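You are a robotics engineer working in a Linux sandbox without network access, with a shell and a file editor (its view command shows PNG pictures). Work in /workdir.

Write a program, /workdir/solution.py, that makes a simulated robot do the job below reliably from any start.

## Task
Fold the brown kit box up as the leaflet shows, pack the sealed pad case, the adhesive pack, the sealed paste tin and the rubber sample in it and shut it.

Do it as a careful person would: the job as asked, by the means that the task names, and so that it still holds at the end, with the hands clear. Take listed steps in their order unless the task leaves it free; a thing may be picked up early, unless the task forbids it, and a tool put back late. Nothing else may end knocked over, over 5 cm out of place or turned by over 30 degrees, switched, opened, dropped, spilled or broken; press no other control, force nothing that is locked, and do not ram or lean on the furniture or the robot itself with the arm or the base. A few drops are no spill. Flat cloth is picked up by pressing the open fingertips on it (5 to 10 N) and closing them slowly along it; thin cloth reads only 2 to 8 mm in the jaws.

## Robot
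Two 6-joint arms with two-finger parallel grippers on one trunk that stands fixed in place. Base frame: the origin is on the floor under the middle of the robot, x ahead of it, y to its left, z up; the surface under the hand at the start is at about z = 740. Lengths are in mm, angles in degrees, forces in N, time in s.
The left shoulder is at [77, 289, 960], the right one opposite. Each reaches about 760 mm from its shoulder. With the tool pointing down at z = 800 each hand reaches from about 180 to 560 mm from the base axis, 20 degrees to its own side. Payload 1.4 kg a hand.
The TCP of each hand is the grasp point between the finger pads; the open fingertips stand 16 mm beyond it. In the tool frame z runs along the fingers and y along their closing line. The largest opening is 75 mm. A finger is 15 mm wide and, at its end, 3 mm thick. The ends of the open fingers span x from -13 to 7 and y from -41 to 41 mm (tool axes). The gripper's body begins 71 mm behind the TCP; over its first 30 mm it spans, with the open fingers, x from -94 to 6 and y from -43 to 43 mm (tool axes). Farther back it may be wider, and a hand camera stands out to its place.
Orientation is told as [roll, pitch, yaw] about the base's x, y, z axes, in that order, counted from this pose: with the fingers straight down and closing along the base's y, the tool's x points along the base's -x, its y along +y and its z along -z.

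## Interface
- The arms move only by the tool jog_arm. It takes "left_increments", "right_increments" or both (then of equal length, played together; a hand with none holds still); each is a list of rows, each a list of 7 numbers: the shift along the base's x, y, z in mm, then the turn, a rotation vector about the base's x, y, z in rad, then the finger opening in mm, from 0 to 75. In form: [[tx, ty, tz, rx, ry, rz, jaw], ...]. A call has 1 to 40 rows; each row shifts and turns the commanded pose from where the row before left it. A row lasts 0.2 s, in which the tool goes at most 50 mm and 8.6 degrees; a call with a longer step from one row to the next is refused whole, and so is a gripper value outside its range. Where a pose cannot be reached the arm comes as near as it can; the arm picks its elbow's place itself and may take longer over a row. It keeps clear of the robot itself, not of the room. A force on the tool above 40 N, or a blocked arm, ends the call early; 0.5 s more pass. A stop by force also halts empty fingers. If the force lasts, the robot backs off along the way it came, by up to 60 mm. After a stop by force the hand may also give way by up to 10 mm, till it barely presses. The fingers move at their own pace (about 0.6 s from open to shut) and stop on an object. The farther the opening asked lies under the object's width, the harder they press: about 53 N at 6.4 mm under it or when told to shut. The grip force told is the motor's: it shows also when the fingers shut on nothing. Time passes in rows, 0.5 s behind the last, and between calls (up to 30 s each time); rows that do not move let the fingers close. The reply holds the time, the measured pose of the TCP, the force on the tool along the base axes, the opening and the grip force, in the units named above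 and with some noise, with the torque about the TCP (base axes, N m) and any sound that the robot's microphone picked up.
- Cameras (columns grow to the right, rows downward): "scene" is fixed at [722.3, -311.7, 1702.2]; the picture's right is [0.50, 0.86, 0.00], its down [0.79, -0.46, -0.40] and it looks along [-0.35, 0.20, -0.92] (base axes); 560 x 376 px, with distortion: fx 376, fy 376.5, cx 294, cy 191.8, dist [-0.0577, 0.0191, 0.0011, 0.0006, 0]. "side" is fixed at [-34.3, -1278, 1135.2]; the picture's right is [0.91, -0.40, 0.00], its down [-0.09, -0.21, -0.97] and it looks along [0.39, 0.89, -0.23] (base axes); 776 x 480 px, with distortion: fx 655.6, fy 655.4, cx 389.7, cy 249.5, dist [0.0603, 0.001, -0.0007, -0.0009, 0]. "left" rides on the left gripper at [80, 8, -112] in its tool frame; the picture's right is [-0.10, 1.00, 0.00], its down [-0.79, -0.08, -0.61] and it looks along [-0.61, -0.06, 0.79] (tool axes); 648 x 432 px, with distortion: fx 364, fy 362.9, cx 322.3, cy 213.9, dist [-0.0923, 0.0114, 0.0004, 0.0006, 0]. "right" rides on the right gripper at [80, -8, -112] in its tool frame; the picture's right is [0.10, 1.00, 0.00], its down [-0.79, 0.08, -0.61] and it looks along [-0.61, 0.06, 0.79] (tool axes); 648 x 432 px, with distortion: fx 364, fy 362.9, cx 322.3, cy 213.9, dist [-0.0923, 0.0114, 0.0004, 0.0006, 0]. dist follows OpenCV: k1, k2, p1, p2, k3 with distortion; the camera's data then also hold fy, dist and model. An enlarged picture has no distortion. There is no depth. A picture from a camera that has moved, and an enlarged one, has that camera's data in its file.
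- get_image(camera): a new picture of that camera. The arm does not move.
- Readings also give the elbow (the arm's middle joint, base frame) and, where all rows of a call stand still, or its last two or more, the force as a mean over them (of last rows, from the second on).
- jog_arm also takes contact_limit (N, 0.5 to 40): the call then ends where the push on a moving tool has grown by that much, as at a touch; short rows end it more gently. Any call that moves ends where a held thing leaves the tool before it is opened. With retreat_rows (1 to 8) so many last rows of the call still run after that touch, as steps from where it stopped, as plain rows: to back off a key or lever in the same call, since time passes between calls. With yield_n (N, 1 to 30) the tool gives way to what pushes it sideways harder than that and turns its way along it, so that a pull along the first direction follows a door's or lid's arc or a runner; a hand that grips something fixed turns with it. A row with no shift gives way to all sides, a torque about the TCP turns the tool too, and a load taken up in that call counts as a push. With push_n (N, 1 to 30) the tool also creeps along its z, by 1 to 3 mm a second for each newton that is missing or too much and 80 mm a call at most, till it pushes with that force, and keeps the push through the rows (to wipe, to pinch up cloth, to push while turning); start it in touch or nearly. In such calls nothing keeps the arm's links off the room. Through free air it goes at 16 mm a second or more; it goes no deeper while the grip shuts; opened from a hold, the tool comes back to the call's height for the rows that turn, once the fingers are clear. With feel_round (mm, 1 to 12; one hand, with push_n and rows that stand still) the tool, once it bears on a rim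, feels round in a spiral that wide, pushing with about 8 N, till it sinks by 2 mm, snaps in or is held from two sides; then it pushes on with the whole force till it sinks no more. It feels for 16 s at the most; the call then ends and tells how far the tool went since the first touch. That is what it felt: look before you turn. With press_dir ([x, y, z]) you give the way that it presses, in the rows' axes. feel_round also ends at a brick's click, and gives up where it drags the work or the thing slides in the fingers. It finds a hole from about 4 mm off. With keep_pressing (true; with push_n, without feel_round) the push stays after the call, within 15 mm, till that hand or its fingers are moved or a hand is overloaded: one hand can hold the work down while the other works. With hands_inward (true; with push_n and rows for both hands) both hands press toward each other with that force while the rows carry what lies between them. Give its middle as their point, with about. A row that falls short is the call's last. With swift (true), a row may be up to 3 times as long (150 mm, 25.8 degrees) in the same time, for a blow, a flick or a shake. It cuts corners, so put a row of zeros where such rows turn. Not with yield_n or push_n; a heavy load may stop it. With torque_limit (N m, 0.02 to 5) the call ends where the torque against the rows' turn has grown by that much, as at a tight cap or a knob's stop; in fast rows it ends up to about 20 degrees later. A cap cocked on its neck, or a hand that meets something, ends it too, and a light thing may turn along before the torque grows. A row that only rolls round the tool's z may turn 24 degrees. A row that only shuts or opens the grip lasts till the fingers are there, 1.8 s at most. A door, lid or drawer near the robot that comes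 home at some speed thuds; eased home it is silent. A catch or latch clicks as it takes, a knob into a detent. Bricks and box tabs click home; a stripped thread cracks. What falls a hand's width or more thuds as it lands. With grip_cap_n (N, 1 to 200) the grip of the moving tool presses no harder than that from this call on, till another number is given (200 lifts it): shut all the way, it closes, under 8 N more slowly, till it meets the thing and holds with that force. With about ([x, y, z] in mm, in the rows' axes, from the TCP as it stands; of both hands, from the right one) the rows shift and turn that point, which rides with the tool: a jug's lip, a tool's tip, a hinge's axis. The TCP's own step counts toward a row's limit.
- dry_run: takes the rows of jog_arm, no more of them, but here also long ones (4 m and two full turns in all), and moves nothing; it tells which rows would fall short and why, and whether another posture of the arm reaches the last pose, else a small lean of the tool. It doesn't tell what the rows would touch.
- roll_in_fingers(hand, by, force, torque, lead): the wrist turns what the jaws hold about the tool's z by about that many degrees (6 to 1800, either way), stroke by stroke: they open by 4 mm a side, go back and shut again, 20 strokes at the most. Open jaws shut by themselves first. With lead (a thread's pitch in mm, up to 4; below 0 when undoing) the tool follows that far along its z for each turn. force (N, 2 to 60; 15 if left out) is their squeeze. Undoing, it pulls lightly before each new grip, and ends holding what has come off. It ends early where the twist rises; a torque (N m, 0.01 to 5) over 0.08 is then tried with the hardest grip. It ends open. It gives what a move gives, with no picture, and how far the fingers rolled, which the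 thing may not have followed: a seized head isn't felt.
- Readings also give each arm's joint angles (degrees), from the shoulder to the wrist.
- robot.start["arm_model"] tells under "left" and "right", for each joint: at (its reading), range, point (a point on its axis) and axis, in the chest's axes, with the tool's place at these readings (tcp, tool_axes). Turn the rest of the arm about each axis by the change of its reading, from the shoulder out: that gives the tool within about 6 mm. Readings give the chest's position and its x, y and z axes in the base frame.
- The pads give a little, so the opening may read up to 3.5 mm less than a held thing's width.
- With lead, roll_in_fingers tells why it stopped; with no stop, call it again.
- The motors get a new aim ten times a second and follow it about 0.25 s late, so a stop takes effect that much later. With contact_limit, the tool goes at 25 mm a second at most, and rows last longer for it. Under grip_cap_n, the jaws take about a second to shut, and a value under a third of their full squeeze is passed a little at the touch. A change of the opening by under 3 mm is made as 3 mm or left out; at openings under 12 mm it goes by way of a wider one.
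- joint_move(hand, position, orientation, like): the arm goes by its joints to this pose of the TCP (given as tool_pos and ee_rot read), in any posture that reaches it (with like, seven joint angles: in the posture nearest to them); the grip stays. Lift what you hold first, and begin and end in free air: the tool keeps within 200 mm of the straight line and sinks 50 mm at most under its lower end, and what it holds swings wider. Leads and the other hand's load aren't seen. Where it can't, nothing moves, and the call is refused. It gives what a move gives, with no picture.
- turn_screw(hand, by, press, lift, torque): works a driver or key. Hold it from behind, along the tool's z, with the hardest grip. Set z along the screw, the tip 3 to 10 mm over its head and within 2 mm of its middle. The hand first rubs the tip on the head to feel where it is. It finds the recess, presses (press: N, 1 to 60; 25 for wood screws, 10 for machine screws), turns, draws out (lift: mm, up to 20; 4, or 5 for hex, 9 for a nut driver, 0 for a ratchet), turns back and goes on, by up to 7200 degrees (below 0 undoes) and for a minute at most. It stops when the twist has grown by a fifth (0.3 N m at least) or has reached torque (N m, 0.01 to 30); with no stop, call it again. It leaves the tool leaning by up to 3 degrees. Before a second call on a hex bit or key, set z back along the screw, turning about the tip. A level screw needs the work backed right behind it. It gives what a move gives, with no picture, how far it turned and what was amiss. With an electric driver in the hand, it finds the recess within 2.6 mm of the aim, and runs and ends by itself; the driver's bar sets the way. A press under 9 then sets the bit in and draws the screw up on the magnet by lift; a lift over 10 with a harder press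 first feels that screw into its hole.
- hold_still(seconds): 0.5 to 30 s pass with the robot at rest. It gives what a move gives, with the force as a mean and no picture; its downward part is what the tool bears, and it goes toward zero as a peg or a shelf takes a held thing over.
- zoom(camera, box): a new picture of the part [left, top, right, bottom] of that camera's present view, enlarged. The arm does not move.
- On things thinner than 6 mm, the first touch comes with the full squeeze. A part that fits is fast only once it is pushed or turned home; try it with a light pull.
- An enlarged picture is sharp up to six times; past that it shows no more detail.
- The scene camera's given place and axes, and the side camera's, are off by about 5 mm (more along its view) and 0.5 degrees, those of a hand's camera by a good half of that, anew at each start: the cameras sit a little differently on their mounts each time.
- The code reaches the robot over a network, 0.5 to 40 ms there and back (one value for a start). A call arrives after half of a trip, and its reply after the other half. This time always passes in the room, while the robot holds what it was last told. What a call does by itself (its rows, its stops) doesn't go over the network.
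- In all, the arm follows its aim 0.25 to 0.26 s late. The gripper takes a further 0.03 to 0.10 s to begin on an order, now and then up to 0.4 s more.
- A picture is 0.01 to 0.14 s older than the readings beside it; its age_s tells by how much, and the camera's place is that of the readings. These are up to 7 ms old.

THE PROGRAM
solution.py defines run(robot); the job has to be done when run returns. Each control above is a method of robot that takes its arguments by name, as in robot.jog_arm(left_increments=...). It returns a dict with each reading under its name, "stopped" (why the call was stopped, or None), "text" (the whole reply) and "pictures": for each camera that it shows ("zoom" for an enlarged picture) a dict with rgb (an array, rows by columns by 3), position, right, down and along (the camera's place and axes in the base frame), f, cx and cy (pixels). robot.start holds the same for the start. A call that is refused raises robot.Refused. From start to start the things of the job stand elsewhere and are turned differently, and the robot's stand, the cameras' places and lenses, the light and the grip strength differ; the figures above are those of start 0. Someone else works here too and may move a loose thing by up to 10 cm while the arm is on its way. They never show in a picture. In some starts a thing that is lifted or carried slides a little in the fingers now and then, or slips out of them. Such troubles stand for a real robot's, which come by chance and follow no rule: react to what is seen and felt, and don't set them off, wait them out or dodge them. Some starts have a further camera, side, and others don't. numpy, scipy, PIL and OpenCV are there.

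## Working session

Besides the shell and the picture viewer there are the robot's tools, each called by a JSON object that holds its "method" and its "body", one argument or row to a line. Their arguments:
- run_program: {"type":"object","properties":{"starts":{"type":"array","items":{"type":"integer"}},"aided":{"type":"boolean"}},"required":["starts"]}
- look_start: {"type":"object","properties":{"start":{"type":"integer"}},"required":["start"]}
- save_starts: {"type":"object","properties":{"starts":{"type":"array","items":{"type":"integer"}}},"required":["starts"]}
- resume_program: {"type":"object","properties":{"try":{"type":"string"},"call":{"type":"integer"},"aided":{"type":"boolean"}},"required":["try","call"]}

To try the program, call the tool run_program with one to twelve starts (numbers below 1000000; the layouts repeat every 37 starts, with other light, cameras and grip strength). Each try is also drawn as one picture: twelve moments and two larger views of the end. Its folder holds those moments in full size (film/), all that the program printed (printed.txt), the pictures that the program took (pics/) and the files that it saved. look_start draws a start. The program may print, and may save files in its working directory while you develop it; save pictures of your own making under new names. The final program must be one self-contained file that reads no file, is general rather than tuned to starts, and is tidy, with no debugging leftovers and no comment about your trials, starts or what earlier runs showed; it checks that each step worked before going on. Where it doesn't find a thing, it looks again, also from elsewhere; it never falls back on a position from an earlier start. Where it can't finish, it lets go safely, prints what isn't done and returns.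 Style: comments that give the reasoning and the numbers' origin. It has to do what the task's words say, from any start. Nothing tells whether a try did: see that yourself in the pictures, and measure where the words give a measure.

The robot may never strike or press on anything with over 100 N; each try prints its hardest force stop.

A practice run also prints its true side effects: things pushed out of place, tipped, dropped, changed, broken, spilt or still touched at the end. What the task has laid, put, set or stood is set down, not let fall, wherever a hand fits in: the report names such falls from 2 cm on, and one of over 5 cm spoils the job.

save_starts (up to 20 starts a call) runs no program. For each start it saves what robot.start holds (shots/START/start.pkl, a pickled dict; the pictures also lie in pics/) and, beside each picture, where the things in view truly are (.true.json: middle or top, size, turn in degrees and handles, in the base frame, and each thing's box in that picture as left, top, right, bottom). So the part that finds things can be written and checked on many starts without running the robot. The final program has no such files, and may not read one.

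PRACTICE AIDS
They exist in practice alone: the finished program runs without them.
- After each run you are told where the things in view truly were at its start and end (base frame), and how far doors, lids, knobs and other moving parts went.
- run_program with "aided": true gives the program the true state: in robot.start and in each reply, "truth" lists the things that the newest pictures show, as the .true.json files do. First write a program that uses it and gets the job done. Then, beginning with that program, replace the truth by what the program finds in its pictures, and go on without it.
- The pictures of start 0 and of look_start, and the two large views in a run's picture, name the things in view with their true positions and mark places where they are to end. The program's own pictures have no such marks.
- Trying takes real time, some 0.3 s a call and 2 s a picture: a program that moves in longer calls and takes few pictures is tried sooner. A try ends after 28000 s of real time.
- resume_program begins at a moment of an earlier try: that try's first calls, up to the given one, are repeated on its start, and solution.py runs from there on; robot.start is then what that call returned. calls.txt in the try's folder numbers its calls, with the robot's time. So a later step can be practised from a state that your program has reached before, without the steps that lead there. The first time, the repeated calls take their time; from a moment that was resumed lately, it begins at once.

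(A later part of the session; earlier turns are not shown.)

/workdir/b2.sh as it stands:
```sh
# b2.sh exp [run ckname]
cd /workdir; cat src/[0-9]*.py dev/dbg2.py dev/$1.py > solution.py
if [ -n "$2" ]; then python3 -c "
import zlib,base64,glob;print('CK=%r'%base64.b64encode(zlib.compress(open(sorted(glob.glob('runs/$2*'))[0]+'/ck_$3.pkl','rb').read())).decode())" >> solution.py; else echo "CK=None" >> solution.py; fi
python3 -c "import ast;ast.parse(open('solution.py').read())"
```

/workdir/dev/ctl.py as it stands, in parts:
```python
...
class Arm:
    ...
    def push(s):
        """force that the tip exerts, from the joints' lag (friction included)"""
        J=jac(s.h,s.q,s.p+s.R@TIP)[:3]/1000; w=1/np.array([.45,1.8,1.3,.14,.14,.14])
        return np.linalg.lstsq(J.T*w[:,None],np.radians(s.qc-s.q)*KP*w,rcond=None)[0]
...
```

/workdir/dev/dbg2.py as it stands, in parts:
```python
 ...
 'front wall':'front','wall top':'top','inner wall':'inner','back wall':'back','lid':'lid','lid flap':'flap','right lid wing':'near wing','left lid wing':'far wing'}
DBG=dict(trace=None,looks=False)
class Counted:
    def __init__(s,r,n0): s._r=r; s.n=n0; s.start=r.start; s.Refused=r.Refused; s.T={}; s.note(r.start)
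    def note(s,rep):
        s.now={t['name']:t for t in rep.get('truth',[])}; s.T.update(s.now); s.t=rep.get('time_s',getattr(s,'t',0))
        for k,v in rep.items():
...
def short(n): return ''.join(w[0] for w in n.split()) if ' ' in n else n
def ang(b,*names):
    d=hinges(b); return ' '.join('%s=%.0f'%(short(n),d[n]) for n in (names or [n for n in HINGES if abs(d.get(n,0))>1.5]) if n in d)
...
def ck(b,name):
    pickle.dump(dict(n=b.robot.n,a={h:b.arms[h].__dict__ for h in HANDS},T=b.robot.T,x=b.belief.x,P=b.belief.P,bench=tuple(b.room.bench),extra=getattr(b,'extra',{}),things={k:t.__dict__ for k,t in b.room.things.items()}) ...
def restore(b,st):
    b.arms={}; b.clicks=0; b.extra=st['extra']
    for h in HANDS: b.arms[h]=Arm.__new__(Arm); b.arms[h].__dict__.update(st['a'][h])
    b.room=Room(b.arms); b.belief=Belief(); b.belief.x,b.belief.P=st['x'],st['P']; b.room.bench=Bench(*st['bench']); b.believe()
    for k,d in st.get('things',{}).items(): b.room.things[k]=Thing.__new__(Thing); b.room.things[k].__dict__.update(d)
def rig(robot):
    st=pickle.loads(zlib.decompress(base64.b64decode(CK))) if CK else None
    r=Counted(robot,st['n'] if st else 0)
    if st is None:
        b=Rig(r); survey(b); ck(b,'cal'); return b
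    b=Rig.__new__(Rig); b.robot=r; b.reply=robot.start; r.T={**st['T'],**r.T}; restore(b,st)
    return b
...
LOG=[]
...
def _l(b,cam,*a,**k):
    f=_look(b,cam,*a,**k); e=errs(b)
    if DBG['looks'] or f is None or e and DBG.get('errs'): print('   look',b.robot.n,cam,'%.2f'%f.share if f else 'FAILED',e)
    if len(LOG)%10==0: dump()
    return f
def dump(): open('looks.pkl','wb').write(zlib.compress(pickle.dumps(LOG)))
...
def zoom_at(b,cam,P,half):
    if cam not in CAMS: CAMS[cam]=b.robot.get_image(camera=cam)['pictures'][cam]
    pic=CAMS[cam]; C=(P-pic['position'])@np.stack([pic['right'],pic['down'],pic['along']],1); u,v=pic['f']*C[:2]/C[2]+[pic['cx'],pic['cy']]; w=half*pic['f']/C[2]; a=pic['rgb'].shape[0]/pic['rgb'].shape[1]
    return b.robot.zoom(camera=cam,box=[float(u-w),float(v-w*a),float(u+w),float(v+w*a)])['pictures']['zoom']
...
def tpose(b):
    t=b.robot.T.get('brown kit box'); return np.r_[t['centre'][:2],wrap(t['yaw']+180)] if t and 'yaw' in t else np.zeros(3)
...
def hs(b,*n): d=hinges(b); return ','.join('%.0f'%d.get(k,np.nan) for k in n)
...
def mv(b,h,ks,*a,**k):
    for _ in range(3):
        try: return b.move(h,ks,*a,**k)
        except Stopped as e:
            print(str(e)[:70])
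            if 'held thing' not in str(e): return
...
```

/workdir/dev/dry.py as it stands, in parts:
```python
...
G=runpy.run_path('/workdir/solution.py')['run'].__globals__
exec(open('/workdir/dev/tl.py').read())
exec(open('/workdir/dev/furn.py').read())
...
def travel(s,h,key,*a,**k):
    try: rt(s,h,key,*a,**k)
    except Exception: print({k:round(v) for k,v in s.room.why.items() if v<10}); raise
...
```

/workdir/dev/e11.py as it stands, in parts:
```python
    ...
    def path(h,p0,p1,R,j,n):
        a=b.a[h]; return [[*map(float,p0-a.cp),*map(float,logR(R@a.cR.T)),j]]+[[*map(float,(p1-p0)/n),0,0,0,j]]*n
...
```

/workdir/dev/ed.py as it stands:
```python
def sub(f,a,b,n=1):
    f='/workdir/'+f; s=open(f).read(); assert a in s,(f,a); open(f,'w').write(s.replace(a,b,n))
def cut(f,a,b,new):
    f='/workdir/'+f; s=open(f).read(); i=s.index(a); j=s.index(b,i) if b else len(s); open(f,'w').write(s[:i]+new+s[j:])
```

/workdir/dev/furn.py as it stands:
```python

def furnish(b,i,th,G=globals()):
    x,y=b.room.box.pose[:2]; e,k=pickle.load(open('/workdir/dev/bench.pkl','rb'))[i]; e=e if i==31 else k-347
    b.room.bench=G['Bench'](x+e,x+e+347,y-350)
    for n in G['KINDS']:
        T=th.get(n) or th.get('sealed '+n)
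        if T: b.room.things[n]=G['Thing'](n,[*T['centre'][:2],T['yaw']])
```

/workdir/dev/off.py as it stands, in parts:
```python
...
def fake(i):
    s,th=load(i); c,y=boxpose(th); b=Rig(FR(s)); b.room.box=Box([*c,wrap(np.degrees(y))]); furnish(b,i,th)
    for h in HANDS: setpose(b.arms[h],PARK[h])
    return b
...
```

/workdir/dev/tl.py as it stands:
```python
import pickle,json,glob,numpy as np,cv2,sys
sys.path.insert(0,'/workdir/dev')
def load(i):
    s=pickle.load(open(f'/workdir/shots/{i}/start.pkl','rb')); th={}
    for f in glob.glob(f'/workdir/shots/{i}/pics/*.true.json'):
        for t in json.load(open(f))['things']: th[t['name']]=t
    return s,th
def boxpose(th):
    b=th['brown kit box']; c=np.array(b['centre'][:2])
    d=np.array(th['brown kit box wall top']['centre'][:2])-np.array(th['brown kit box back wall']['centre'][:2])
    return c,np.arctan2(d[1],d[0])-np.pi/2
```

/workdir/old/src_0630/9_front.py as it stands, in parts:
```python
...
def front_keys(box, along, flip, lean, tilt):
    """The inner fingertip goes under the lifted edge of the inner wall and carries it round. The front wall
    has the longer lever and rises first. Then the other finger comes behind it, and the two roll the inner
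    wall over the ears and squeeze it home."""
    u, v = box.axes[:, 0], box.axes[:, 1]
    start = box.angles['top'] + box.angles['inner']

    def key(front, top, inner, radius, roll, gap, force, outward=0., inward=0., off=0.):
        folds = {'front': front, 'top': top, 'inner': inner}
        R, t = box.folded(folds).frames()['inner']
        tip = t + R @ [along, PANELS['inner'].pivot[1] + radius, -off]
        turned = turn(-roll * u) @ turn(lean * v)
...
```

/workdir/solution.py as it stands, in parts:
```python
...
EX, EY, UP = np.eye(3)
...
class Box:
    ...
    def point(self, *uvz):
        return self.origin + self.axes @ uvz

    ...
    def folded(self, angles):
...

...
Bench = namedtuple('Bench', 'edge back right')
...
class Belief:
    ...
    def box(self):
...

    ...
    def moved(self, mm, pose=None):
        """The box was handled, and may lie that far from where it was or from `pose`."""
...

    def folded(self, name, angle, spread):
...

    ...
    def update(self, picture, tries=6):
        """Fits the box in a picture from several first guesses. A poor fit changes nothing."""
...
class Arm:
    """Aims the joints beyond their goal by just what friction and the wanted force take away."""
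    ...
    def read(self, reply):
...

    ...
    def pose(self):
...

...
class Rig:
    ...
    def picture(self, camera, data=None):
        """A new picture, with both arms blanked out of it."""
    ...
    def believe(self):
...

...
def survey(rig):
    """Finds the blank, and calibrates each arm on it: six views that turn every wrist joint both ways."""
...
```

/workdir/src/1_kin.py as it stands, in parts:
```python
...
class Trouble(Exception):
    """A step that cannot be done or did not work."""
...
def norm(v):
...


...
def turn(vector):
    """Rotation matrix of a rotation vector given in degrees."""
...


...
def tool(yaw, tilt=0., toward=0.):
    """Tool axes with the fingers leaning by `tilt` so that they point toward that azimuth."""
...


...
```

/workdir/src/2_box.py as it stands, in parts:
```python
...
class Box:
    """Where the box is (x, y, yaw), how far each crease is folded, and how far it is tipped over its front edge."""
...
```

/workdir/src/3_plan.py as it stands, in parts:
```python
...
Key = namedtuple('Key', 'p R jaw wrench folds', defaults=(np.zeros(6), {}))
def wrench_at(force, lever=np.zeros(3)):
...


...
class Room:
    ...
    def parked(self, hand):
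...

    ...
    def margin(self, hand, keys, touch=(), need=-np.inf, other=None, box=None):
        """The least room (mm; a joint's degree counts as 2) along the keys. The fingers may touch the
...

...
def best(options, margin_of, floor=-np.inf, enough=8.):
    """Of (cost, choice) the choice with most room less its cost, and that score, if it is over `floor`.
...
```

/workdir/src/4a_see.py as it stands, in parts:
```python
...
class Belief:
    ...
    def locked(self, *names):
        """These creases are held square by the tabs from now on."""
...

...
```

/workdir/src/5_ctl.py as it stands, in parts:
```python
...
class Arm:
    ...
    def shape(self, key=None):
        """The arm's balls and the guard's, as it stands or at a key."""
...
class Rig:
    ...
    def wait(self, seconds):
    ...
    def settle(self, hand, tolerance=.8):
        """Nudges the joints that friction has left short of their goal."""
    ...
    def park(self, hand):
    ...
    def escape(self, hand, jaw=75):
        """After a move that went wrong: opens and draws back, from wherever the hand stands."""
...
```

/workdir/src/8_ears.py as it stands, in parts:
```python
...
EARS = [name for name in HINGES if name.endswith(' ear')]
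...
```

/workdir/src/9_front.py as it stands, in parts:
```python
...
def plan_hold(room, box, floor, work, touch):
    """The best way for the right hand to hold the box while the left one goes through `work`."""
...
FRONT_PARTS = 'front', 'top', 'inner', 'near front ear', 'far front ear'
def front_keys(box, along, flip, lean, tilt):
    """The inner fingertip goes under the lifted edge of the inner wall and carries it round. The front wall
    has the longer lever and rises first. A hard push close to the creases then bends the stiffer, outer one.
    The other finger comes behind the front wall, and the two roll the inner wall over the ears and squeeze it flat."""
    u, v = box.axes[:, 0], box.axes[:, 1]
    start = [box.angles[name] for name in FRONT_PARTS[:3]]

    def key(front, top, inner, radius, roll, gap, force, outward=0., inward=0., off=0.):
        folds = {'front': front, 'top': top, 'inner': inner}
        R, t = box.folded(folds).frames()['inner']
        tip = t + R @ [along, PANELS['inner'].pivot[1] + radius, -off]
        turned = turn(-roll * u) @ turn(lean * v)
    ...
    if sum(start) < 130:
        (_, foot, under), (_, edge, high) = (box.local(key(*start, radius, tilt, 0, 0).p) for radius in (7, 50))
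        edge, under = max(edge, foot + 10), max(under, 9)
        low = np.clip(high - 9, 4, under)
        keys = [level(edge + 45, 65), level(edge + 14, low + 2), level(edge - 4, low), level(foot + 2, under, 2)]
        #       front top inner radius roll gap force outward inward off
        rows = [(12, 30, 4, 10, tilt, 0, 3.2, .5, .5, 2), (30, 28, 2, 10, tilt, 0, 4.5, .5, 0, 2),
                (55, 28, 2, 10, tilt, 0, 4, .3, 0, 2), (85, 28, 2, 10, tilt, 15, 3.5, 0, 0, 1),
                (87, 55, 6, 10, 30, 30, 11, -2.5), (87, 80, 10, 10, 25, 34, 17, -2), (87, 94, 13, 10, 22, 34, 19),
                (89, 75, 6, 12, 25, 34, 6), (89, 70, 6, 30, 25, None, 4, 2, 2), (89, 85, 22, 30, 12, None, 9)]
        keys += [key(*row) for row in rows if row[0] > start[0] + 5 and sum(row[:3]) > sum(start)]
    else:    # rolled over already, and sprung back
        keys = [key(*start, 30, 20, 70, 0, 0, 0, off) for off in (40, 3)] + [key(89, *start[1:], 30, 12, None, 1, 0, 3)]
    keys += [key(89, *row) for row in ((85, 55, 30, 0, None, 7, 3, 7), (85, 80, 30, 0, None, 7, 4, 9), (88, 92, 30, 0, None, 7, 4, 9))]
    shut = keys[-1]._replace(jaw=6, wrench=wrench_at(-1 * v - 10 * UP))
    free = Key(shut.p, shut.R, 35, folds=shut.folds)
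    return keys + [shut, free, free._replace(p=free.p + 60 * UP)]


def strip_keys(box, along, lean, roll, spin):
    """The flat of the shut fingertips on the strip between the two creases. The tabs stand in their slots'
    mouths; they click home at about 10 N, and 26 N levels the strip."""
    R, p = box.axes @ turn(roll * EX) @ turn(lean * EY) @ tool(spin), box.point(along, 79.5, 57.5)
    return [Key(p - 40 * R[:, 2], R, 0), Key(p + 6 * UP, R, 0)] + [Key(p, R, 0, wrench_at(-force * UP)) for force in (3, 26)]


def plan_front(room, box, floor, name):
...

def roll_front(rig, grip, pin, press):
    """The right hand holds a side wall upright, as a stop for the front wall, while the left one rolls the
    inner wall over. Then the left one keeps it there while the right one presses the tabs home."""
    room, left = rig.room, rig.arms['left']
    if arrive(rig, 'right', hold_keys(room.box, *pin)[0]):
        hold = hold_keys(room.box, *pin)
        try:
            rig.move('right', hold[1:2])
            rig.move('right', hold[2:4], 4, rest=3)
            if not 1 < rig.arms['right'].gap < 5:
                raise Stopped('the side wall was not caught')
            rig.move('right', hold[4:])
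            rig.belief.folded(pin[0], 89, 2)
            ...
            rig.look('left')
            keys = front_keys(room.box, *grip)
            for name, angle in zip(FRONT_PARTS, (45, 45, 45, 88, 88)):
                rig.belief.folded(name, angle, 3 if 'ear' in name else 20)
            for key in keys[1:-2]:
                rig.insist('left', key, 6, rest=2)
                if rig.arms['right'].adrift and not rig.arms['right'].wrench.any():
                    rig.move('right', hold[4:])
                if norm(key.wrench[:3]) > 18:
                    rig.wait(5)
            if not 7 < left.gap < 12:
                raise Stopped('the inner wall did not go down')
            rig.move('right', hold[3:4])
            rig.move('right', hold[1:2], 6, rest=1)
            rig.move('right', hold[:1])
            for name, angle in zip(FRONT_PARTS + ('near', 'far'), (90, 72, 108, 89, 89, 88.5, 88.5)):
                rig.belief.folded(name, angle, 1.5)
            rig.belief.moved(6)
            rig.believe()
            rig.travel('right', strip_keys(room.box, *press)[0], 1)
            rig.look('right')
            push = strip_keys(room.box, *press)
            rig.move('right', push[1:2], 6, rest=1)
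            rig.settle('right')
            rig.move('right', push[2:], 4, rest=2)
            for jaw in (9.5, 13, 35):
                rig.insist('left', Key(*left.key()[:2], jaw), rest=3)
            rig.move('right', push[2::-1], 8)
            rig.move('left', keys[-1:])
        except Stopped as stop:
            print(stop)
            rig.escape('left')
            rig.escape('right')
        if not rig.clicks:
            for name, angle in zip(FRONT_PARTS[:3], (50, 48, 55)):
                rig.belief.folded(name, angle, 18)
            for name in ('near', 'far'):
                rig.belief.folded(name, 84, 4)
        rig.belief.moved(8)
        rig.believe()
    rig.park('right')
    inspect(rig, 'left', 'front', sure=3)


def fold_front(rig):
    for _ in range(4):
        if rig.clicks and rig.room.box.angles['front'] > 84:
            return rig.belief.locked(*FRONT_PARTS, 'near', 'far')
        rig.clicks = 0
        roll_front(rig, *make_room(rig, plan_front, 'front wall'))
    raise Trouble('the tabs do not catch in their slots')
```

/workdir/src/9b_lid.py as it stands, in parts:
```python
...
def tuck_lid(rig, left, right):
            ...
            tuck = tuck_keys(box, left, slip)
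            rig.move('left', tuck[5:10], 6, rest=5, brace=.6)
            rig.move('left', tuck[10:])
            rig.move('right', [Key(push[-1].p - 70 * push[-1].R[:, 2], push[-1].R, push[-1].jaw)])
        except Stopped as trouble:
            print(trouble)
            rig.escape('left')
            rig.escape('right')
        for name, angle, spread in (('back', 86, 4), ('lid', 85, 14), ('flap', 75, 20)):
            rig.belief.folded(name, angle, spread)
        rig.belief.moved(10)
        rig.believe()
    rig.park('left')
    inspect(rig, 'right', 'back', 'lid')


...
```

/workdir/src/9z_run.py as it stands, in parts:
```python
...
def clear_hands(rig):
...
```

```bash
cd /workdir; python3 - <<'E'
import sys; sys.path.insert(0,'/workdir/dev')
from ed import *
sub('dev/dbg2.py',"DBG=dict(trace=None,looks=False)","""DBG=dict(trace=None,looks=False)
import builtins,traceback
LOGF=open('log.txt','w')
def print(*a,**k): builtins.print(*a,**k,file=LOGF); LOGF.flush()
def say(*a): print(*a); builtins.print(*a)""")
sub('dev/dbg2.py',"x=b.belief.x,P=b.belief.P,bench","x=b.belief.x,P=b.belief.P,loose=b.belief.loose,clicks=b.clicks,bench")
sub('dev/dbg2.py',"b.arms={}; b.clicks=0; b.extra=st['extra']","b.arms={}; b.clicks=st.get('clicks',0); b.extra=st['extra']")
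sub('dev/dbg2.py',"b.arms[h]=Arm.__new__(Arm); b.arms[h].__dict__","b.arms[h]=Arm.__new__(Arm); b.arms[h].adrift=False; b.arms[h].__dict__")
sub('dev/dbg2.py',"b.room.bench=Bench(*st['bench']); b.believe()","b.belief.loose=st.get('loose',b.belief.loose); b.room.bench=Bench(*st['bench']); b.believe()")
sub('dev/dbg2.py',"b=Rig(r); survey(b); ck(b,'cal'); return b","b=Rig(r); b.extra={}; return b")
sub('dev/dbg2.py',"print('CK',name,b.robot.n)","print('CK',name,b.robot.n,'t%.0f'%b.robot.t)")
sub('dev/dbg2.py',"    if len(LOG)%10==0: dump()\n","")
open('/workdir/dev/f1.py','w').write('''
def traced(f,what):
    def g(b,*a):
        p0=tpose(b); mv=b.move; print(f.__name__,*[x.name+str(x.pose.round()) if isinstance(x,Thing) else round(x) if isinstance(x,float) else x for x in a],'n%d'%b.robot.n,b.room.box.pose.round(),end='\\n    ')
        def move(h,ks,*x,**k):
            try: mv(h,ks,*x,**k)
            finally: print(h[0]+'%.0f'%b.arms[h].gap,what(b),end=' | ')
        b.move=move
        try: return f(b,*a)
        finally: del b.move; print('=>',what(b),'d',*(tpose(b)-p0).astype(int),'t%.0f'%b.robot.t)
    return g
def LID_(b): return hs(b,'back','lid','flap')
lift_lid=traced(lift_lid,LID_); tuck_lid=traced(tuck_lid,LID_); roll_front=traced(roll_front,lambda b:hs(b,'front','top','inner'))
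_carry=traced(carry,lambda b:'')
def tthing(b,n):
    t=b.robot.T.get(n) or b.robot.T.get('sealed '+n); return np.r_[t['centre'],t.get('yaw',0)].round() if t else None
def carry(b,thing,*a):
    t0=tthing(b,thing.name); r=_carry(b,thing,*a); print('    true',t0,'->',tthing(b,thing.name),'hoped',r.pose.round()); return r
_mr=make_room
def make_room(b,planner,*a,**k):
    t=time.process_time()
    try: return _mr(b,planner,*a,**k)
    except Trouble: print('   no room at',b.room.box.pose.round(),b.room.bench,{short(k):round(v) for k,v in b.room.box.angles.items() if v>3}); raise
    finally: t=time.process_time()-t; t>25 and print('   cpu',planner.__name__,round(t))
def run(robot):
    b=rig(robot); DBG['errs']=1; done=b.extra.setdefault('done',0)
    try:
        for i,(what,step) in list(enumerate(STEPS))[done:globals().get('LAST',9)]:
            trouble=attempt(b,step)
            if trouble: ck(b,'fail'); say('STOP',what,trouble); break
            b.extra['done']=i+1; print('==',what,ang(b),b.room.box.pose.round(),tpose(b).round()); ck(b,str(i+1))
        else:
            clear_hands(b); b.picture('scene'); say('DONE',ang(b))
        zoom_at(b,'scene',b.room.box.point(0,0,30),220)
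    except Exception: say(traceback.format_exc()[-900:]); ck(b,'fail')
    dump()
''')
open('/workdir/dev/dry.py','w').write('''# runs solution.py against a purely kinematic stand-in:  dry.py [layouts]
import runpy,numpy as np,sys,os,time
os.makedirs('/tmp/dry',exist_ok=True); os.chdir('/tmp/dry')
G=runpy.run_path('/workdir/solution.py')['run'].__globals__
exec(open('/workdir/dev/tl.py').read())
exec(open('/workdir/dev/furn.py').read())
class Fake:
    Refused=KeyboardInterrupt
    def __init__(s): s.start={}; s.b=None; s.t=0; s.w=2.2
    def rep(s):
        d={'stopped':None,'time_s':s.t}
        for h,a in s.b.arms.items():
            p,R=G['fk'](h,a.goal)[:2]; d[h+'_tool_pos']=p-R@G['TIP']; d[h+'_ee_rot']=G['Rotation'].from_matrix(R@G['DOWN'].T).as_euler('xyz',degrees=True); d[h+'_finger_gap']=(a.jaw+3*(a.jaw<7)) if a.jaw else s.w; d[h+'_grip_force']=0
            d[h+'_contact_force']=[0,0,0]; d[h+'_joint angles']=[0]*7
        s.b.clicks=1
        return d
    def jog_arm(s,**k): s.t+=.5+.2*max(len(v) for n,v in k.items() if 'incr' in n); return s.rep()
    def joint_move(s,**k): return s.rep()
    def hold_still(s,seconds): s.t+=seconds; return s.rep()
def look(b,cam,*a):
    b.belief.P*=1e-6; b.believe(); return G['Fit'](0,0,0,1.,np.full(15,20),np.full(15,20))
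rig0=G['rig']
def rig(r):
    if G['CK']: b=rig0(r)
    else:
        s,th=load(LAYOUT); c,y=boxpose(th); r.start=s; b=G['Rig'](G['Counted'](r,0)); b.belief.moved(0,[*c,G['wrap'](np.degrees(y))]); b.believe(); furnish(b,LAYOUT,th,G); f.b=b; b.extra={'done':1}
        for h in G['HANDS']: b.travel(h,G['PARK'][h])
    f.b=b; return b
c0=G['carry']
def carry(b,thing,hand,tilt,width,*a):
    f.w=width
    try: return c0(b,thing,hand,tilt,width,*a)
    finally: f.w=2.2
def attempt(b,step):
    try: step(b)
    except G['Trouble'] as e: return e
G.update(rig=rig,carry=carry,attempt=attempt,hinges=lambda b,now=False:dict(b.room.box.angles),ck=lambda b,n:None,zoom_at=lambda *a:None,dump=lambda:None,spot=lambda b,p,names=():set(names)&set(b.room.things),tthing=lambda b,n:0)
G['Rig'].look=look; G['Rig'].picture=G['Rig'].glance=lambda *a:None
lw=G['Lift'].work
def work(s,b): lw(s,b); b.belief.folded(s.name,15,3)
G['Lift'].work=work
for LAYOUT in map(int,sys.argv[1:] or [16]):
    G['LOGF']=open('log%d.txt'%LAYOUT,'w'); print(LAYOUT,end=' '); t=time.time(); f=Fake(); G['run'](f); print('   cpu %.0f sim %.0f'%(time.time()-t,f.t),flush=True)
''')
E
sh b2.sh f1; time python3 dev/dry.py 33; grep -v '^    [lr]' /tmp/dry/log33.txt | cut -c1-110
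```

```text
33 STOP roll the front wall over no room for the hands (front wall)
   cpu 11 sim 226
Lift far ('right', 0, -1, 40) | 67/0/0 67/0/0 2/0/0 4/0/0 4/0/0 75/0/0 => 15 d 0 0 0 t26
Climb far ('right', 0, -1, 50) | 69/0/15 69/0/15 2/0/15 2/0/15 2/0/15 2/0/15 2/0/15 60/0/15 60/0/15 => 84 d 0 
Lift near ('right', 0, 1, 40) | 67/0/0 67/0/0 2/0/0 4/0/0 4/0/0 75/0/0 => 15 d 0 0 0 t70
Climb near ('right', 0, 1, 40) | 69/0/15 69/0/15 2/0/15 2/0/15 2/0/15 2/0/15 2/0/15 60/0/15 60/0/15 => 77 d 0 
== raise the side walls near=77 far=84 [ 395. -208.  -20.] [0. 0. 0.]
Lift top ('right', -50, 1, 40) | 74/0/0,0,0 74/0/0,0,0 2/0/0,0,0 4/0/0,0,0 4/0/0,0,0 75/0/0,0,0 => 0,15,0 d 0 
ear nfe ('right', -1, 0) | 50/0/0,77,y0 2/0/0,77,y0 2/0/0,77,y0 2/0/0,77,y0 40/0/0,77,y0 40/0/0,77,y0 => 76,77
ear fbe ('right', 1, 0) | 50/0/0,84,y0 2/0/0,84,y0 2/0/0,84,y0 2/0/0,84,y0 40/0/0,84,y0 40/0/0,84,y0 => 94,84,
ear nbe ('right', -1, 15) | 50/0/0,77,y0 2/0/0,77,y0 2/0/0,77,y0 2/0/0,77,y0 40/0/0,77,y0 40/0/0,77,y0 => 94,7
ear ffe ('right', 1, 30) | 50/0/0,84,y0 2/0/0,84,y0 2/0/0,84,y0 2/0/0,84,y0 40/0/0,84,y0 40/0/0,84,y0 => 76,84
== fold the ears in top=15 near=77 nfe=76 nbe=94 far=84 ffe=76 fbe=94 [ 395. -208.  -20.] [0. 0. 0.]
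   no room at [ 395. -208.  -20.] Bench(edge=np.float64(250.00000000000006), back=np.float64(597.0), right=np.
STOP roll the front wall over no room for the hands (front wall)
real	0m12.161s
user	0m11.904s
sys	0m0.179s
```

```bash
cd /workdir; cat > /tmp/t.py <<'E'
import sys; sys.path.insert(0,'/workdir/dev')
from off import *
b=fake(33); room=b.room; room.things={}; room.bench=Bench(100,900,-900)
A={'near':80,'far':80,'top':18}|{n:85 for n in EARS}
def w(): k=min(room.why,key=room.why.get); return '%s%d'%(k[:4],round(room.why[k]))
for x,y in ((340,-200),(400,-200),(400,-140),(400,-80),(450,-140),(340,-100)):
    box=Box([x,y,0],A); print(x,y,plan_front(room,box,-99,''))
    for grip in ((-30,1,-15,42),(-30,1,-28,42),(-45,1,-15,42),(-30,-1,-15,42),(40,1,-15,42)):
        work=front_keys(box,*grip); room.margin('left',work,FRONT_PARTS,-np.inf,room.parked('right'),box); s=w()
        left,up=room.arms['left'].shape(work[-3]),box.folded(work[-3].folds); side=-np.sign(grip[0]); o=[]
        for lean,roll,spin in product((0,10,20),(10,20),(-90,90)):
            m=room.margin('right',strip_keys(box,side*72,side*lean,roll,spin),FRONT_PARTS+('near','far'),-np.inf,left,up); o.append((m,(lean,roll,spin),w()))
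        print('   ',grip,s,max(o)[1:],plan_hold(room,box,-np.inf,work,FRONT_PARTS))
E
python3 /tmp/t.py | sed 's/np.float64//g' | cut -c1-150
```

```text
340 -200 (None, -99)
    (-30, 1, -15, 42) plat-52 ((20, 10, -90), 'join14') (None, -inf)
    (-30, 1, -28, 42) stra-66 ((10, 10, -90), 'arm21') (None, -inf)
    (-45, 1, -15, 42) plat-58 ((20, 20, -90), 'stra16') (None, -inf)
    (-30, -1, -15, 42) stra-66 ((20, 10, -90), 'join14') (None, -inf)
    (40, 1, -15, 42) stra-48 ((20, 10, 90), 'plat-36') (None, -inf)
400 -200 (None, -99)
    (-30, 1, -15, 42) stra-48 ((10, 10, -90), 'arm-1') (None, -inf)
    (-30, 1, -28, 42) stra-70 ((10, 10, -90), 'stra13') (None, -inf)
    (-45, 1, -15, 42) stra-48 ((10, 10, -90), 'guar6') (None, -inf)
    (-30, -1, -15, 42) stra-75 ((20, 20, -90), 'join-13') (None, -inf)
    (40, 1, -15, 42) stra-51 ((10, 10, 90), 'arm-32') (None, -inf)
400 -140 (None, -99)
    (-30, 1, -15, 42) stra-35 ((10, 10, -90), 'arm-1') (None, -inf)
    (-30, 1, -28, 42) stra-59 ((10, 20, 90), 'guar6') (None, -inf)
    (-45, 1, -15, 42) stra-35 ((10, 10, -90), 'stra1') (None, -inf)
    (-30, -1, -15, 42) stra-66 ((10, 10, -90), 'guar-14') (None, -inf)
    (40, 1, -15, 42) stra-38 ((20, 10, 90), 'arm-32') (None, -inf)
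400 -80 (None, -99)
    (-30, 1, -15, 42) stra-21 ((10, 10, -90), 'stra-12') (None, -inf)
    (-30, 1, -28, 42) stra-48 ((0, 20, 90), 'stra-10') (None, -inf)
    (-45, 1, -15, 42) stra-21 ((10, 10, -90), 'stra-12') (None, -inf)
    (-30, -1, -15, 42) join-84 ((10, 10, -90), 'stra-12') (None, -inf)
    (40, 1, -15, 42) stra-24 ((20, 10, 90), 'arm-32') (None, -inf)
450 -140 (None, -99)
    (-30, 1, -15, 42) stra-37 ((10, 10, -90), 'join-21') (None, -inf)
    (-30, 1, -28, 42) stra-62 ((0, 20, 90), 'guar-12') (None, -inf)
    (-45, 1, -15, 42) stra-36 ((10, 10, -90), 'join-21') (None, -inf)
    (-30, -1, -15, 42) stra-72 ((10, 10, -90), 'join-21') (None, -inf)
    (40, 1, -15, 42) stra-41 ((10, 20, 90), 'arm-34') (None, -inf)
340 -100 (None, -99)
    (-30, 1, -15, 42) plat-39 ((20, 10, -90), 'join2') (None, -inf)
    (-30, 1, -28, 42) plat-64 ((10, 20, 90), 'arm21') (None, -inf)
    (-45, 1, -15, 42) plat-38 ((20, 10, -90), 'join2') (None, -inf)
    (-30, -1, -15, 42) join-63 ((20, 10, -90), 'join2') (None, -inf)
    (40, 1, -15, 42) stra-26 ((20, 10, 90), 'plat-37') (None, -inf)
```

```bash
cd /workdir; for r in 062 067 075; do echo == $r; grep -E '^[0-9]+ ' runs/${r}_start33/printed.txt | cut -c1-110 | tail -17; done
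```

```text
== 062
4 12,29,5,80,88,80,74 A [-25. 169.  42.] err [ 5. -7.  8.] g0/41 [ 0. -4.  1.]
5 24,38,8,80,86,80,76 A [-29. 150.  65.] err [ 1. -4. -2.] g12/0 [ 0. -5.  1.]
6 43,44,10,80,87,80,83 A [-29. 119.  88.] err [ 0. -1. -1.] g45/0 [ 0. -5.  1.]
7 80,39,8,78,87,87,88 A [-30.  66.  94.] err [-0. -4.  1.] g65/0 [ 0. -5.  1.]
8 90,40,12,79,87,97,91 A [-30.  47.  84.] err [ 1. -6.  3.] g62/1 [ 0. -5.  1.]
9 88,71,24,86,87,100,90 A [-29.  41.  55.] err [ 1. -3. -3.] g53/2 [ 0. -5.  1.]
10 88,73,71,88,87,89,89 A [-32.  51.  23.] err [ -2.   3. -15.] g43/1 [ 0. -5.  1.]
11 89,73,84,88,88,90,90 A [-31.  57.  18.] err [-2. -7. -7.] g26/4 [ 0. -4.  1.]
12 90,70,102,88,88,91,91 A [-31.  66.  19.] err [ -1. -10.  -6.] g14/8 [ 0. -5.  1.]
13 90,70,110,88,88,90,90 A [-31.  71.  19.] err [-1. -7. -7.] g9/53 [ 0. -6.  1.]
14 90,70,110,88,88,90,90 A [-32.  72.  16.] err [-2. -6. -9.] g9/53 [ 0. -6.  1.]
15 90,70,110,88,88,90,90 A [-31.  72.  17.] err [-1. -6. -8.] g8/53 [ 0. -6.  1.]
16 88,57,91,87,87,89,89 A [-29.  52.  23.] err [  1. -11.  -4.] g40/1 [ 0. -5.  1.]
17 51,39,63,81,87,84,85 A [-31.  61.  82.] err [-1. -2. -4.] g40/0 [ 1. -5.  1.]
== 067
1 0,18,0,80,87,80,74 A [-31. 205.  11.] err [-1. -3.  0.] g0/41 F5 [0. 0. 0.]
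2 -0,18,1,80,87,80,74 A [-31. 192.   7.] err [-1.  2. -2.] g0/40 F6 [0. 0. 0.]
3 10,37,9,80,87,80,74 A [-25. 154.  20.] err [ 5. -6. 10.] g0/41 F7 [ 0. -2.  0.]
4 17,36,8,80,88,80,75 A [-25. 150.  35.] err [ 5. -8.  7.] g0/40 F6 [ 0. -2.  0.]
5 24,33,6,80,86,80,76 A [-31. 144.  44.] err [-1. -2. -4.] g0/41 F7 [-2. -3.  1.]
6 58,28,5,79,87,81,86 A [-31. 114.  70.] err [-0. -7.  2.] g15/0 F5 [-3. -4.  1.]
7 85,28,4,78,87,88,89 A [-31.  77.  79.] err [-1. -6.  2.] g31/0 F6 [-3. -4.  1.]
8 90,40,12,79,87,97,91 A [-30.  62.  72.] err [-0. -6.  3.] g34/1 F11 [-3. -4.  1.]
9 91,63,19,84,87,103,93 A [-32.  59.  58.] err [-2. -4.  0.] g28/4 F13 [-3. -4.  1.]
10 89,76,93,88,88,90,90 A [-41.  71.  18.] err [-11.   8. -33.] g25/3 F6 [-2. -2.  0.]
11 89,72,99,88,88,90,90 A [-47.  67.   4.] err [-17.  -3. -37.] g18/3 F12 [-2. -2.  0.]
== 075
5 25,33,5,80,86,80,76 A [-31. 141.  38.] err [-1. -3. -3.] g0/40 [-2. -4.  1.]
6 56,27,4,80,87,81,86 A [-31. 115.  64.] err [-1. -8.  2.] g0/41 [-3. -5.  1.]
7 84,26,3,78,87,88,89 A [-32.  81.  72.] err [-2. -5.  2.] g15/0 [-3. -5.  1.]
8 91,40,9,78,87,97,91 A [-32.  70.  66.] err [-2. -7.  0.] g30/1 [-3. -5.  1.]
9 90,70,11,84,87,104,93 A [-33.  68.  55.] err [-3. -4. -3.] g34/4 [-3. -5.  1.]
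10 87,83,7,87,88,97,90 A [-30.  70.  55.] err [-0. -3.  2.] g34/1 [-3. -5.  1.]
11 87,78,6,86,87,94,91 A [-30.  69.  58.] err [-1. -1. -2.] g34/2 [-3. -5.  1.]
12 91,74,6,87,87,97,96 A [-35.  48.  62.] err [-5. -5. -5.] g40/0 [-3. -6.  2.]
13 88,76,82,88,88,89,89 A [-38.  63.  22.] err [ -8.  12. -25.] g37/2 [-2. -3.  1.]
14 88,76,83,88,88,90,90 A [-40.  57.   9.] err [-11.  -3. -24.] g28/2 [-1. -3.  1.]
15 89,76,95,88,88,90,90 A [-40.  65.   8.] err [-10.  -6. -19.] g18/6 [ 0. -4.  2.]
16 90,70,110,88,88,90,90 A [-37.  74.  10.] err [ -7.  -5. -15.] g9/9 [ 1. -4.  1.]
17 90,70,110,88,88,90,90 A [-37.  75.  10.] err [ -7.  -4. -15.] g9/24 [ 1. -3.  1.]
18 88,65,87,88,88,89,89 A [-32.  59.  24.] err [-2. -4. -1.] g40/1 [ 2. -2.  0.]
19 52,48,62,81,87,83,85 A [-31.  64.  81.] err [-1.  1. -4.] g40/0 [ 2. -3.  0.]
```

```bash
cd /workdir; python3 - <<'E'
import sys; sys.path.insert(0,'/workdir/dev')
from ed import *
cut('src/9_front.py',"                (87, 55, 6, 10, 30, 30, 11, -2.5)","        keys += [key(*row) for row in rows","""                (88, 34, 5, 30, 33, 50, 3, 1.5), (89, 52, 12, 30, 28, 47, 5), (89, 72, 22, 30, 15, None, 7.5, 0, 1)]
""")
sub('src/9_front.py',"((85, 55, 30, 0, None, 7, 3, 7), (85, 80, 30, 0, None, 7, 4, 9), (88, 92, 30, 0, None, 7, 4, 9))","((78, 60, 30, 0, None, 6, 3, 6), (78, 85, 30, 0, None, 6, 3, 8), (78, 101, 30, 0, None, 6, 3, 9))")
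sub('src/9_front.py',"A hard push close to the creases then bends the stiffer, outer one.\n    The other finger","Then\n    the other finger")
sub('src/9_front.py',"""                if norm(key.wrench[:3]) > 18:
                    rig.wait(5)
""","")
E
python3 /tmp/t.py | sed 's/np.float64//g' | cut -c1-150
```

```text
340 -200 (None, -99)
    (-30, 1, -15, 42) plat-25 ((20, 10, -90), 'join14') (None, -inf)
    (-30, 1, -28, 42) plat-52 ((10, 10, -90), 'arm21') (None, -inf)
    (-45, 1, -15, 42) plat-39 ((20, 20, -90), 'stra16') (None, -inf)
    (-30, -1, -15, 42) plat-36 ((20, 10, -90), 'join14') (None, -inf)
    (40, 1, -15, 42) reac5 ((20, 10, 90), 'plat-36') (('far', 30, -1, 35), (0.537290138818082))
400 -200 (((-45, 1, -15, 42), ('far', 0, 1, 0), (np.int64(72), np.int64(10), 10, -90)), 7.5)
    (-30, 1, -15, 42) reac11 ((10, 10, -90), 'arm-2') (('far', 0, 1, 0), 8.0)
    (-30, 1, -28, 42) plat6 ((10, 10, -90), 'stra13') (('far', 0, 1, 0), (5.604864240353322))
    (-45, 1, -15, 42) plat17 ((10, 10, -90), 'guar6') (('far', 0, 1, 0), 8.0)
    (-30, -1, -15, 42) join-32 ((20, 20, -90), 'join-13') (None, -inf)
    (40, 1, -15, 42) reac-31 ((10, 10, 90), 'arm-32') (None, -inf)
400 -140 (((-45, 1, -15, 42), ('far', 0, 1, 0), (np.int64(72), np.int64(10), 10, -90)), (4.8228694081620915))
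    (-30, 1, -15, 42) inne28 ((10, 10, -90), 'arm-2') (('far', 0, 1, 0), 8.0)
    (-30, 1, -28, 42) plat5 ((10, 20, 90), 'guar6') (('far', 0, 1, 0), (4.553628836142423))
    (-45, 1, -15, 42) plat17 ((10, 10, -90), 'stra1') (('far', 0, 1, 0), 8.0)
    (-30, -1, -15, 42) join-54 ((10, 10, -90), 'guar-14') (None, -inf)
    (40, 1, -15, 42) reac12 ((20, 10, 90), 'arm-32') (('near', -30, 1, -20), 4.8)
400 -80 (None, -99)
    (-30, 1, -15, 42) inne28 ((10, 10, -90), 'stra-12') (('far', 0, 1, 0), (6.989464213988583))
    (-30, 1, -28, 42) plat3 ((0, 20, 90), 'stra-10') (('far', 0, 1, 0), (3.3427751076745267))
    (-45, 1, -15, 42) plat17 ((10, 10, -90), 'stra-12') (('far', 0, 1, 0), (6.989464213988583))
    (-30, -1, -15, 42) join-84 ((10, 10, -90), 'stra-12') (None, -inf)
    (40, 1, -15, 42) inne28 ((20, 10, 90), 'arm-32') (('near', -30, 1, -20), 4.8)
450 -140 (None, -99)
    (-30, 1, -15, 42) reac26 ((10, 10, -90), 'join-21') (('far', 0, 1, 0), 8.0)
    (-30, 1, -28, 42) inne22 ((0, 20, 90), 'guar-13') (('far', 0, 1, 0), 8.0)
    (-45, 1, -15, 42) inne28 ((10, 10, -90), 'join-21') (('far', 0, 1, 0), 8.0)
    (-30, -1, -15, 42) join-61 ((10, 10, -90), 'join-21') (None, -inf)
    (40, 1, -15, 42) reac-23 ((20, 20, 90), 'arm-34') (None, -inf)
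340 -100 (None, -99)
    (-30, 1, -15, 42) plat-26 ((20, 10, -90), 'join2') (None, -inf)
    (-30, 1, -28, 42) plat-53 ((10, 20, 90), 'arm21') (None, -inf)
    (-45, 1, -15, 42) plat-37 ((20, 10, -90), 'join2') (None, -inf)
    (-30, -1, -15, 42) join-63 ((20, 10, -90), 'join2') (None, -inf)
    (40, 1, -15, 42) inne28 ((20, 10, 90), 'plat-37') (('far', 30, -1, 35), 3.3)
```

```bash
cd /workdir; python3 - <<'E'
import sys; sys.path.insert(0,'/workdir/dev')
from ed import *
cut('src/9_front.py',"def strip_keys(","def roll_front(",'''def strip_keys(box, along, lean, roll, spin, force):
    """The flat of the shut fingertips on the strip between the two creases. The tabs stand in their slots'
    mouths; they click home at about 12 N, and 26 N levels the strip."""
    R, p = box.axes @ turn(roll * EX) @ turn(lean * EY) @ tool(spin), box.point(along, 79.5, 57.5)
    return [Key(p - 40 * R[:, 2], R, 0), Key(p + 6 * UP, R, 0)] + [Key(p, R, 0, wrench_at(-push * UP)) for push in (3, force)]


def plan_press(room, box, hand, places, force, other):
    def margin_of(press, need):
        return min(box.point(press[0], 83, 0)[0] - room.bench.edge - 10,
                   room.margin(hand, strip_keys(box, *press), FRONT_PARTS + ('near', 'far'), need, other, box))

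    return best([(abs(lean) / 10 + abs(roll - 5) / 10, (along, lean, roll, spin, force))
                 for along, lean, roll, spin in product(places, (0, 10, 20, -10), (0, 10, 20), (-90, 90))], margin_of)


def plan_front(room, box, floor, name):
    def left_margin(grip, need):
        work = front_keys(box, *grip)
        margin = min(box.point(grip[0], 83, 0)[0] - room.bench.edge - 6, room.margin('left', work, FRONT_PARTS, need, room.parked('right'), box))
        if margin < need:
            return margin
        press, first = plan_press(room, box.folded(work[-3].folds), 'right', (60, 74), 18, room.arms['left'].shape(work[-3]))
        pin, second = plan_hold(room, box, -np.inf, work, FRONT_PARTS) if press else (None, -np.inf)
        others[grip] = pin, press
        return min(margin, 3 + min(first, second))

    others = {}
    grip, score = best([(abs(along + 30) / 20 + abs(lean + 15) / 8, (along, 1, lean, 42))
                        for along, lean in product((-30, -45, -58), (-5, -15, -28))], left_margin, floor)
    return grip and (grip, *others[grip]), score


def press_strip(rig, hand, press):
    rig.travel(hand, strip_keys(rig.room.box, *press)[0], 1)
    rig.look(hand)
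    keys = strip_keys(rig.room.box, *press)
    rig.move(hand, keys[1:2], 6, rest=1)
    rig.settle(hand)
    rig.move(hand, keys[2:], 4, rest=3)
    return keys[2::-1]


''')
cut('src/9_front.py',"            rig.travel('right', strip_keys(room.box, *press)[0], 1)","            for jaw in (9.5","            back = press_strip(rig, 'right', press)\n")
sub('src/9_front.py',"rig.move('right', push[2::-1], 8)","rig.move('right', back, 8)")
cut('src/9_front.py',"def fold_front(",None,'''def fold_front(rig):
    """The front wall stays upright only if the tabs are in their slots."""
    room = rig.room
    for _ in range(4):
        if room.box.angles['front'] > 84:
            rig.belief.locked(*FRONT_PARTS, 'near', 'far')
            rig.believe()
            rig.park('left')
            press = plan_press(room, room.box, 'right', (0, -35, -65), 27, room.parked('left'))[0]
            if press:
                with suppress(Stopped):
                    rig.move('right', press_strip(rig, 'right', press), 8)
                rig.escape('right')
                rig.belief.moved(5)
            return
        roll_front(rig, *make_room(rig, plan_front, 'front wall'))
    raise Trouble('the tabs do not catch in their slots')
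''')
sub('src/9_front.py',"        if not rig.clicks:\n","        if rig.clicks == clicks:\n")
sub('src/9_front.py',"    room, left = rig.room, rig.arms['left']\n","    room, left, clicks = rig.room, rig.arms['left'], rig.clicks\n")
E
cat > /tmp/t.py <<'E'
import sys; sys.path.insert(0,'/workdir/dev')
from off import *
b=fake(33); room=b.room; room.things={}; room.bench=Bench(100,900,-900)
A={'near':80,'far':80,'top':18}|{n:85 for n in EARS}
for yaw in (0,-12):
  for y in (-260,-220,-180,-140,-100,-60,-20):
    print(yaw,y,[round(plan_front(room,Box([x,y,yaw],A),-99,'')[1]) for x in (340,360,380,400,420,440,460)])
E
python3 /tmp/t.py; sh b2.sh f1; python3 dev/dry.py 33; grep -v '^    [lr]' /tmp/dry/log33.txt | tail -n +11| cut -c1-110
```

```text
0 -260 [-99, -99, -99, -99, -99, -99, -99]
0 -220 [-12, -9, 2, 4, 6, 6, 5]
0 -180 [-17, 2, 5, 7, 7, 7, 6]
0 -140 [-99, 2, 5, 7, 7, 7, 7]
0 -100 [-99, 2, 5, 7, 7, 7, 5]
0 -60 [-9, 2, 0, 1, 6, 4, -99]
0 -20 [-99, -99, -99, 0, -12, -99, -99]
-12 -260 [-99, -99, 4, 6, 5, -2, -99]
-12 -220 [1, 8, 7, 7, 6, 6, 6]
-12 -180 [5, 8, 8, 7, 7, 7, 6]
-12 -140 [2, 8, 8, 8, 6, 6, 6]
-12 -100 [-2, 2, 7, 7, 6, 6, 6]
-12 -60 [2, -1, 7, 6, 6, 6, -99]
-12 -20 [-99, -10, 1, 6, 1, -99, -99]
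33 STOP roll the front wall over the tabs do not catch in their slots
   cpu 26 sim 475
== fold the ears in top=15 near=77 nfe=76 nbe=94 far=84 ffe=76 fbe=94 [ 395. -208.  -20.] [0. 0. 0.]
roll_front (-45, 1, -15, 42) ('far', 30, 1, 0) (74, 10, 20, 90, 18) n98 [ 395. -208.  -20.]
roll_front (-45, 1, -15, 42) ('far', 30, 1, 0) (74, 10, 20, 90, 18) n134 [ 395. -208.  -20.]
roll_front (-45, 1, -15, 42) ('far', 30, 1, 0) (74, 10, 20, 90, 18) n163 [ 395. -208.  -20.]
roll_front (-45, 1, -15, 42) ('far', 30, 1, 0) (74, 10, 20, 90, 18) n192 [ 395. -208.  -20.]
STOP roll the front wall over the tabs do not catch in their slots
```

```bash
cd /workdir; sed -i 's/s.b.clicks=1/s.b.clicks+=1/' dev/dry.py; python3 dev/dry.py 33; grep -v '^    [lr]' /tmp/dry/log33.txt | tail -n +11| cut -c1-130
```

```text
33 STOP shut the lid the lid does not stay shut
   cpu 47 sim 959
== fold the ears in top=15 near=77 nfe=76 nbe=94 far=84 ffe=76 fbe=94 [ 395. -208.  -20.] [0. 0. 0.]
roll_front (-45, 1, -15, 42) ('far', 30, 1, 0) (74, 10, 20, 90, 18) n98 [ 395. -208.  -20.]
== roll the front wall over front=90 top=90 inner=90 near=90 nfe=90 nbe=94 far=90 ffe=90 fbe=94 [ 395. -208.  -20.] [0. 0. 0.]
Lift fw ('right', -30, -1, 40) | 59/0/0 59/0/0 2/0/0 4/0/0 4/0/0 75/0/0 => 15 d 0 0 0 t335
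Climb fw ('right', -30, -1, 40) | 61/0/15 61/0/15 2/0/15 2/0/15 2/0/15 2/0/15 2/0/15 60/0/15 60/0/15 => 77 d 0 0 0 t364
shift [ 409. -190.    0.] ('near', 0, 1, 0) | 75/0/90 2/0/90 2/0/90 75/0/90 75/0/90 => 90 d 0 0 0 t378
Lift nw ('right', 0, -1, 40) | 59/0/0 59/0/0 2/0/0 4/0/0 4/0/0 75/0/0 => 15 d 0 0 0 t400
Climb fw ('right', 0, 1, 58) | 60/0/77 60/0/77 2/0/77 2/0/77 2/0/77 2/0/77 2/0/77 60/0/77 60/0/77 => 89 d 0 0 0 t430
Climb nw ('right', 30, 1, 40) | 61/0/15 61/0/15 2/0/15 2/0/15 2/0/15 2/0/15 2/0/15 60/0/15 60/0/15 => 77 d 0 0 0 t458
Flatten nw ('right', 30, 1, 40) | 72/0/77 72/0/77 75/0/77 69/0/77 62/0/77 54/0/77 46/0/77 38/0/77 32/0/77 26/0/77 21/0/77 62/0/77 
shift [ 374. -158.    0.] ('near', 0, 1, 0) | 75/0/90 2/0/90 2/0/90 75/0/90 75/0/90 => 90 d 0 0 0 t499
Lift flap ('right', 55, -1, 40) | 59/0/0 59/0/0 2/0/0 4/0/0 4/0/0 75/0/0 => 15 d 0 0 0 t518
Climb flap ('right', 0, -1, 2) | 61/0/15 61/0/15 2/0/15 2/0/15 2/0/15 2/0/15 2/0/15 60/0/15 60/0/15 => 53 d 0 0 0 t543
== fold the wings and the flap front=90 top=90 inner=90 flap=53 near=90 nfe=90 nbe=94 nw=90 far=90 ffe=90 fbe=94 fw=89 [ 374. -158
lift_lid -15 (-38, 84) n271 [ 374. -158.    0.]
== raise the lid front=90 top=90 inner=90 back=40 lid=8 flap=53 near=90 nfe=90 nbe=94 nw=90 far=90 ffe=90 fbe=94 fw=89 [ 374. -158
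shift [ 374. -108.    0.] ('near', 0, 1, 0) | 75/0/90 2/0/90 2/0/90 75/0/90 75/0/90 => 90 d 0 0 0 t607
carry pad case[507.  35.  76.] left 15 46 -104 pad case[ 334. -148.  450.] 270 n294 [ 374. -108.    0.]
    true 0 -> 0 hoped [ 334. -148.  450.]
carry adhesive pack[ 636.   83. -141.] left 48 32 -345 adhesive pack[500. 302. 180.] 0 n314 [ 374. -108.    0.]
    true 0 -> 0 hoped [500. 302. 180.]
carry adhesive pack[500. 302. 180.] left 25 32 0 adhesive pack[ 414. -148.  495.] 315 n329 [ 374. -108.    0.]
    true 0 -> 0 hoped [ 414. -148.  495.]
carry paste tin[348.  70.  -6.] left 15 46 -39 paste tin[414. -79. 270.] 270 n348 [ 374. -108.    0.]
    true 0 -> 0 hoped [414. -79. 270.]
carry rubber sample[280. 130. 110.] left 15 40 -68 rubber sample[334. -79. 315.] 315 n367 [ 374. -108.    0.]
    true 0 -> 0 hoped [334. -79. 315.]
== pack the four things front=90 top=90 inner=90 back=40 lid=8 flap=53 near=90 nfe=90 nbe=94 nw=90 far=90 ffe=90 fbe=94 fw=89 [ 37
tuck_lid -15 -15 n382 [ 374. -108.    0.]
tuck_lid -15 -15 n396 [ 374. -108.    0.]
tuck_lid -15 -15 n410 [ 374. -108.    0.]
tuck_lid -15 -15 n424 [ 374. -108.    0.]
tuck_lid -15 -15 n438 [ 374. -108.    0.]
STOP shut the lid the lid does not stay shut
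```

```bash
cd /workdir; sed -i "s/(('back', 86, 4), ('lid', 85, 14), ('flap', 75, 20))/(('back', 87, 4), ('lid', 88, 14), ('flap', 75, 20))/" src/9b_lid.py; sh b2.sh f1
(python3 dev/dry.py $(seq 0 18) > /tmp/dryA.txt 2>&1 &) ; (python3 dev/dry.py $(seq 19 36) > /tmp/dryB.txt 2>&1 &); sleep 3
```

```text
(no output)
```

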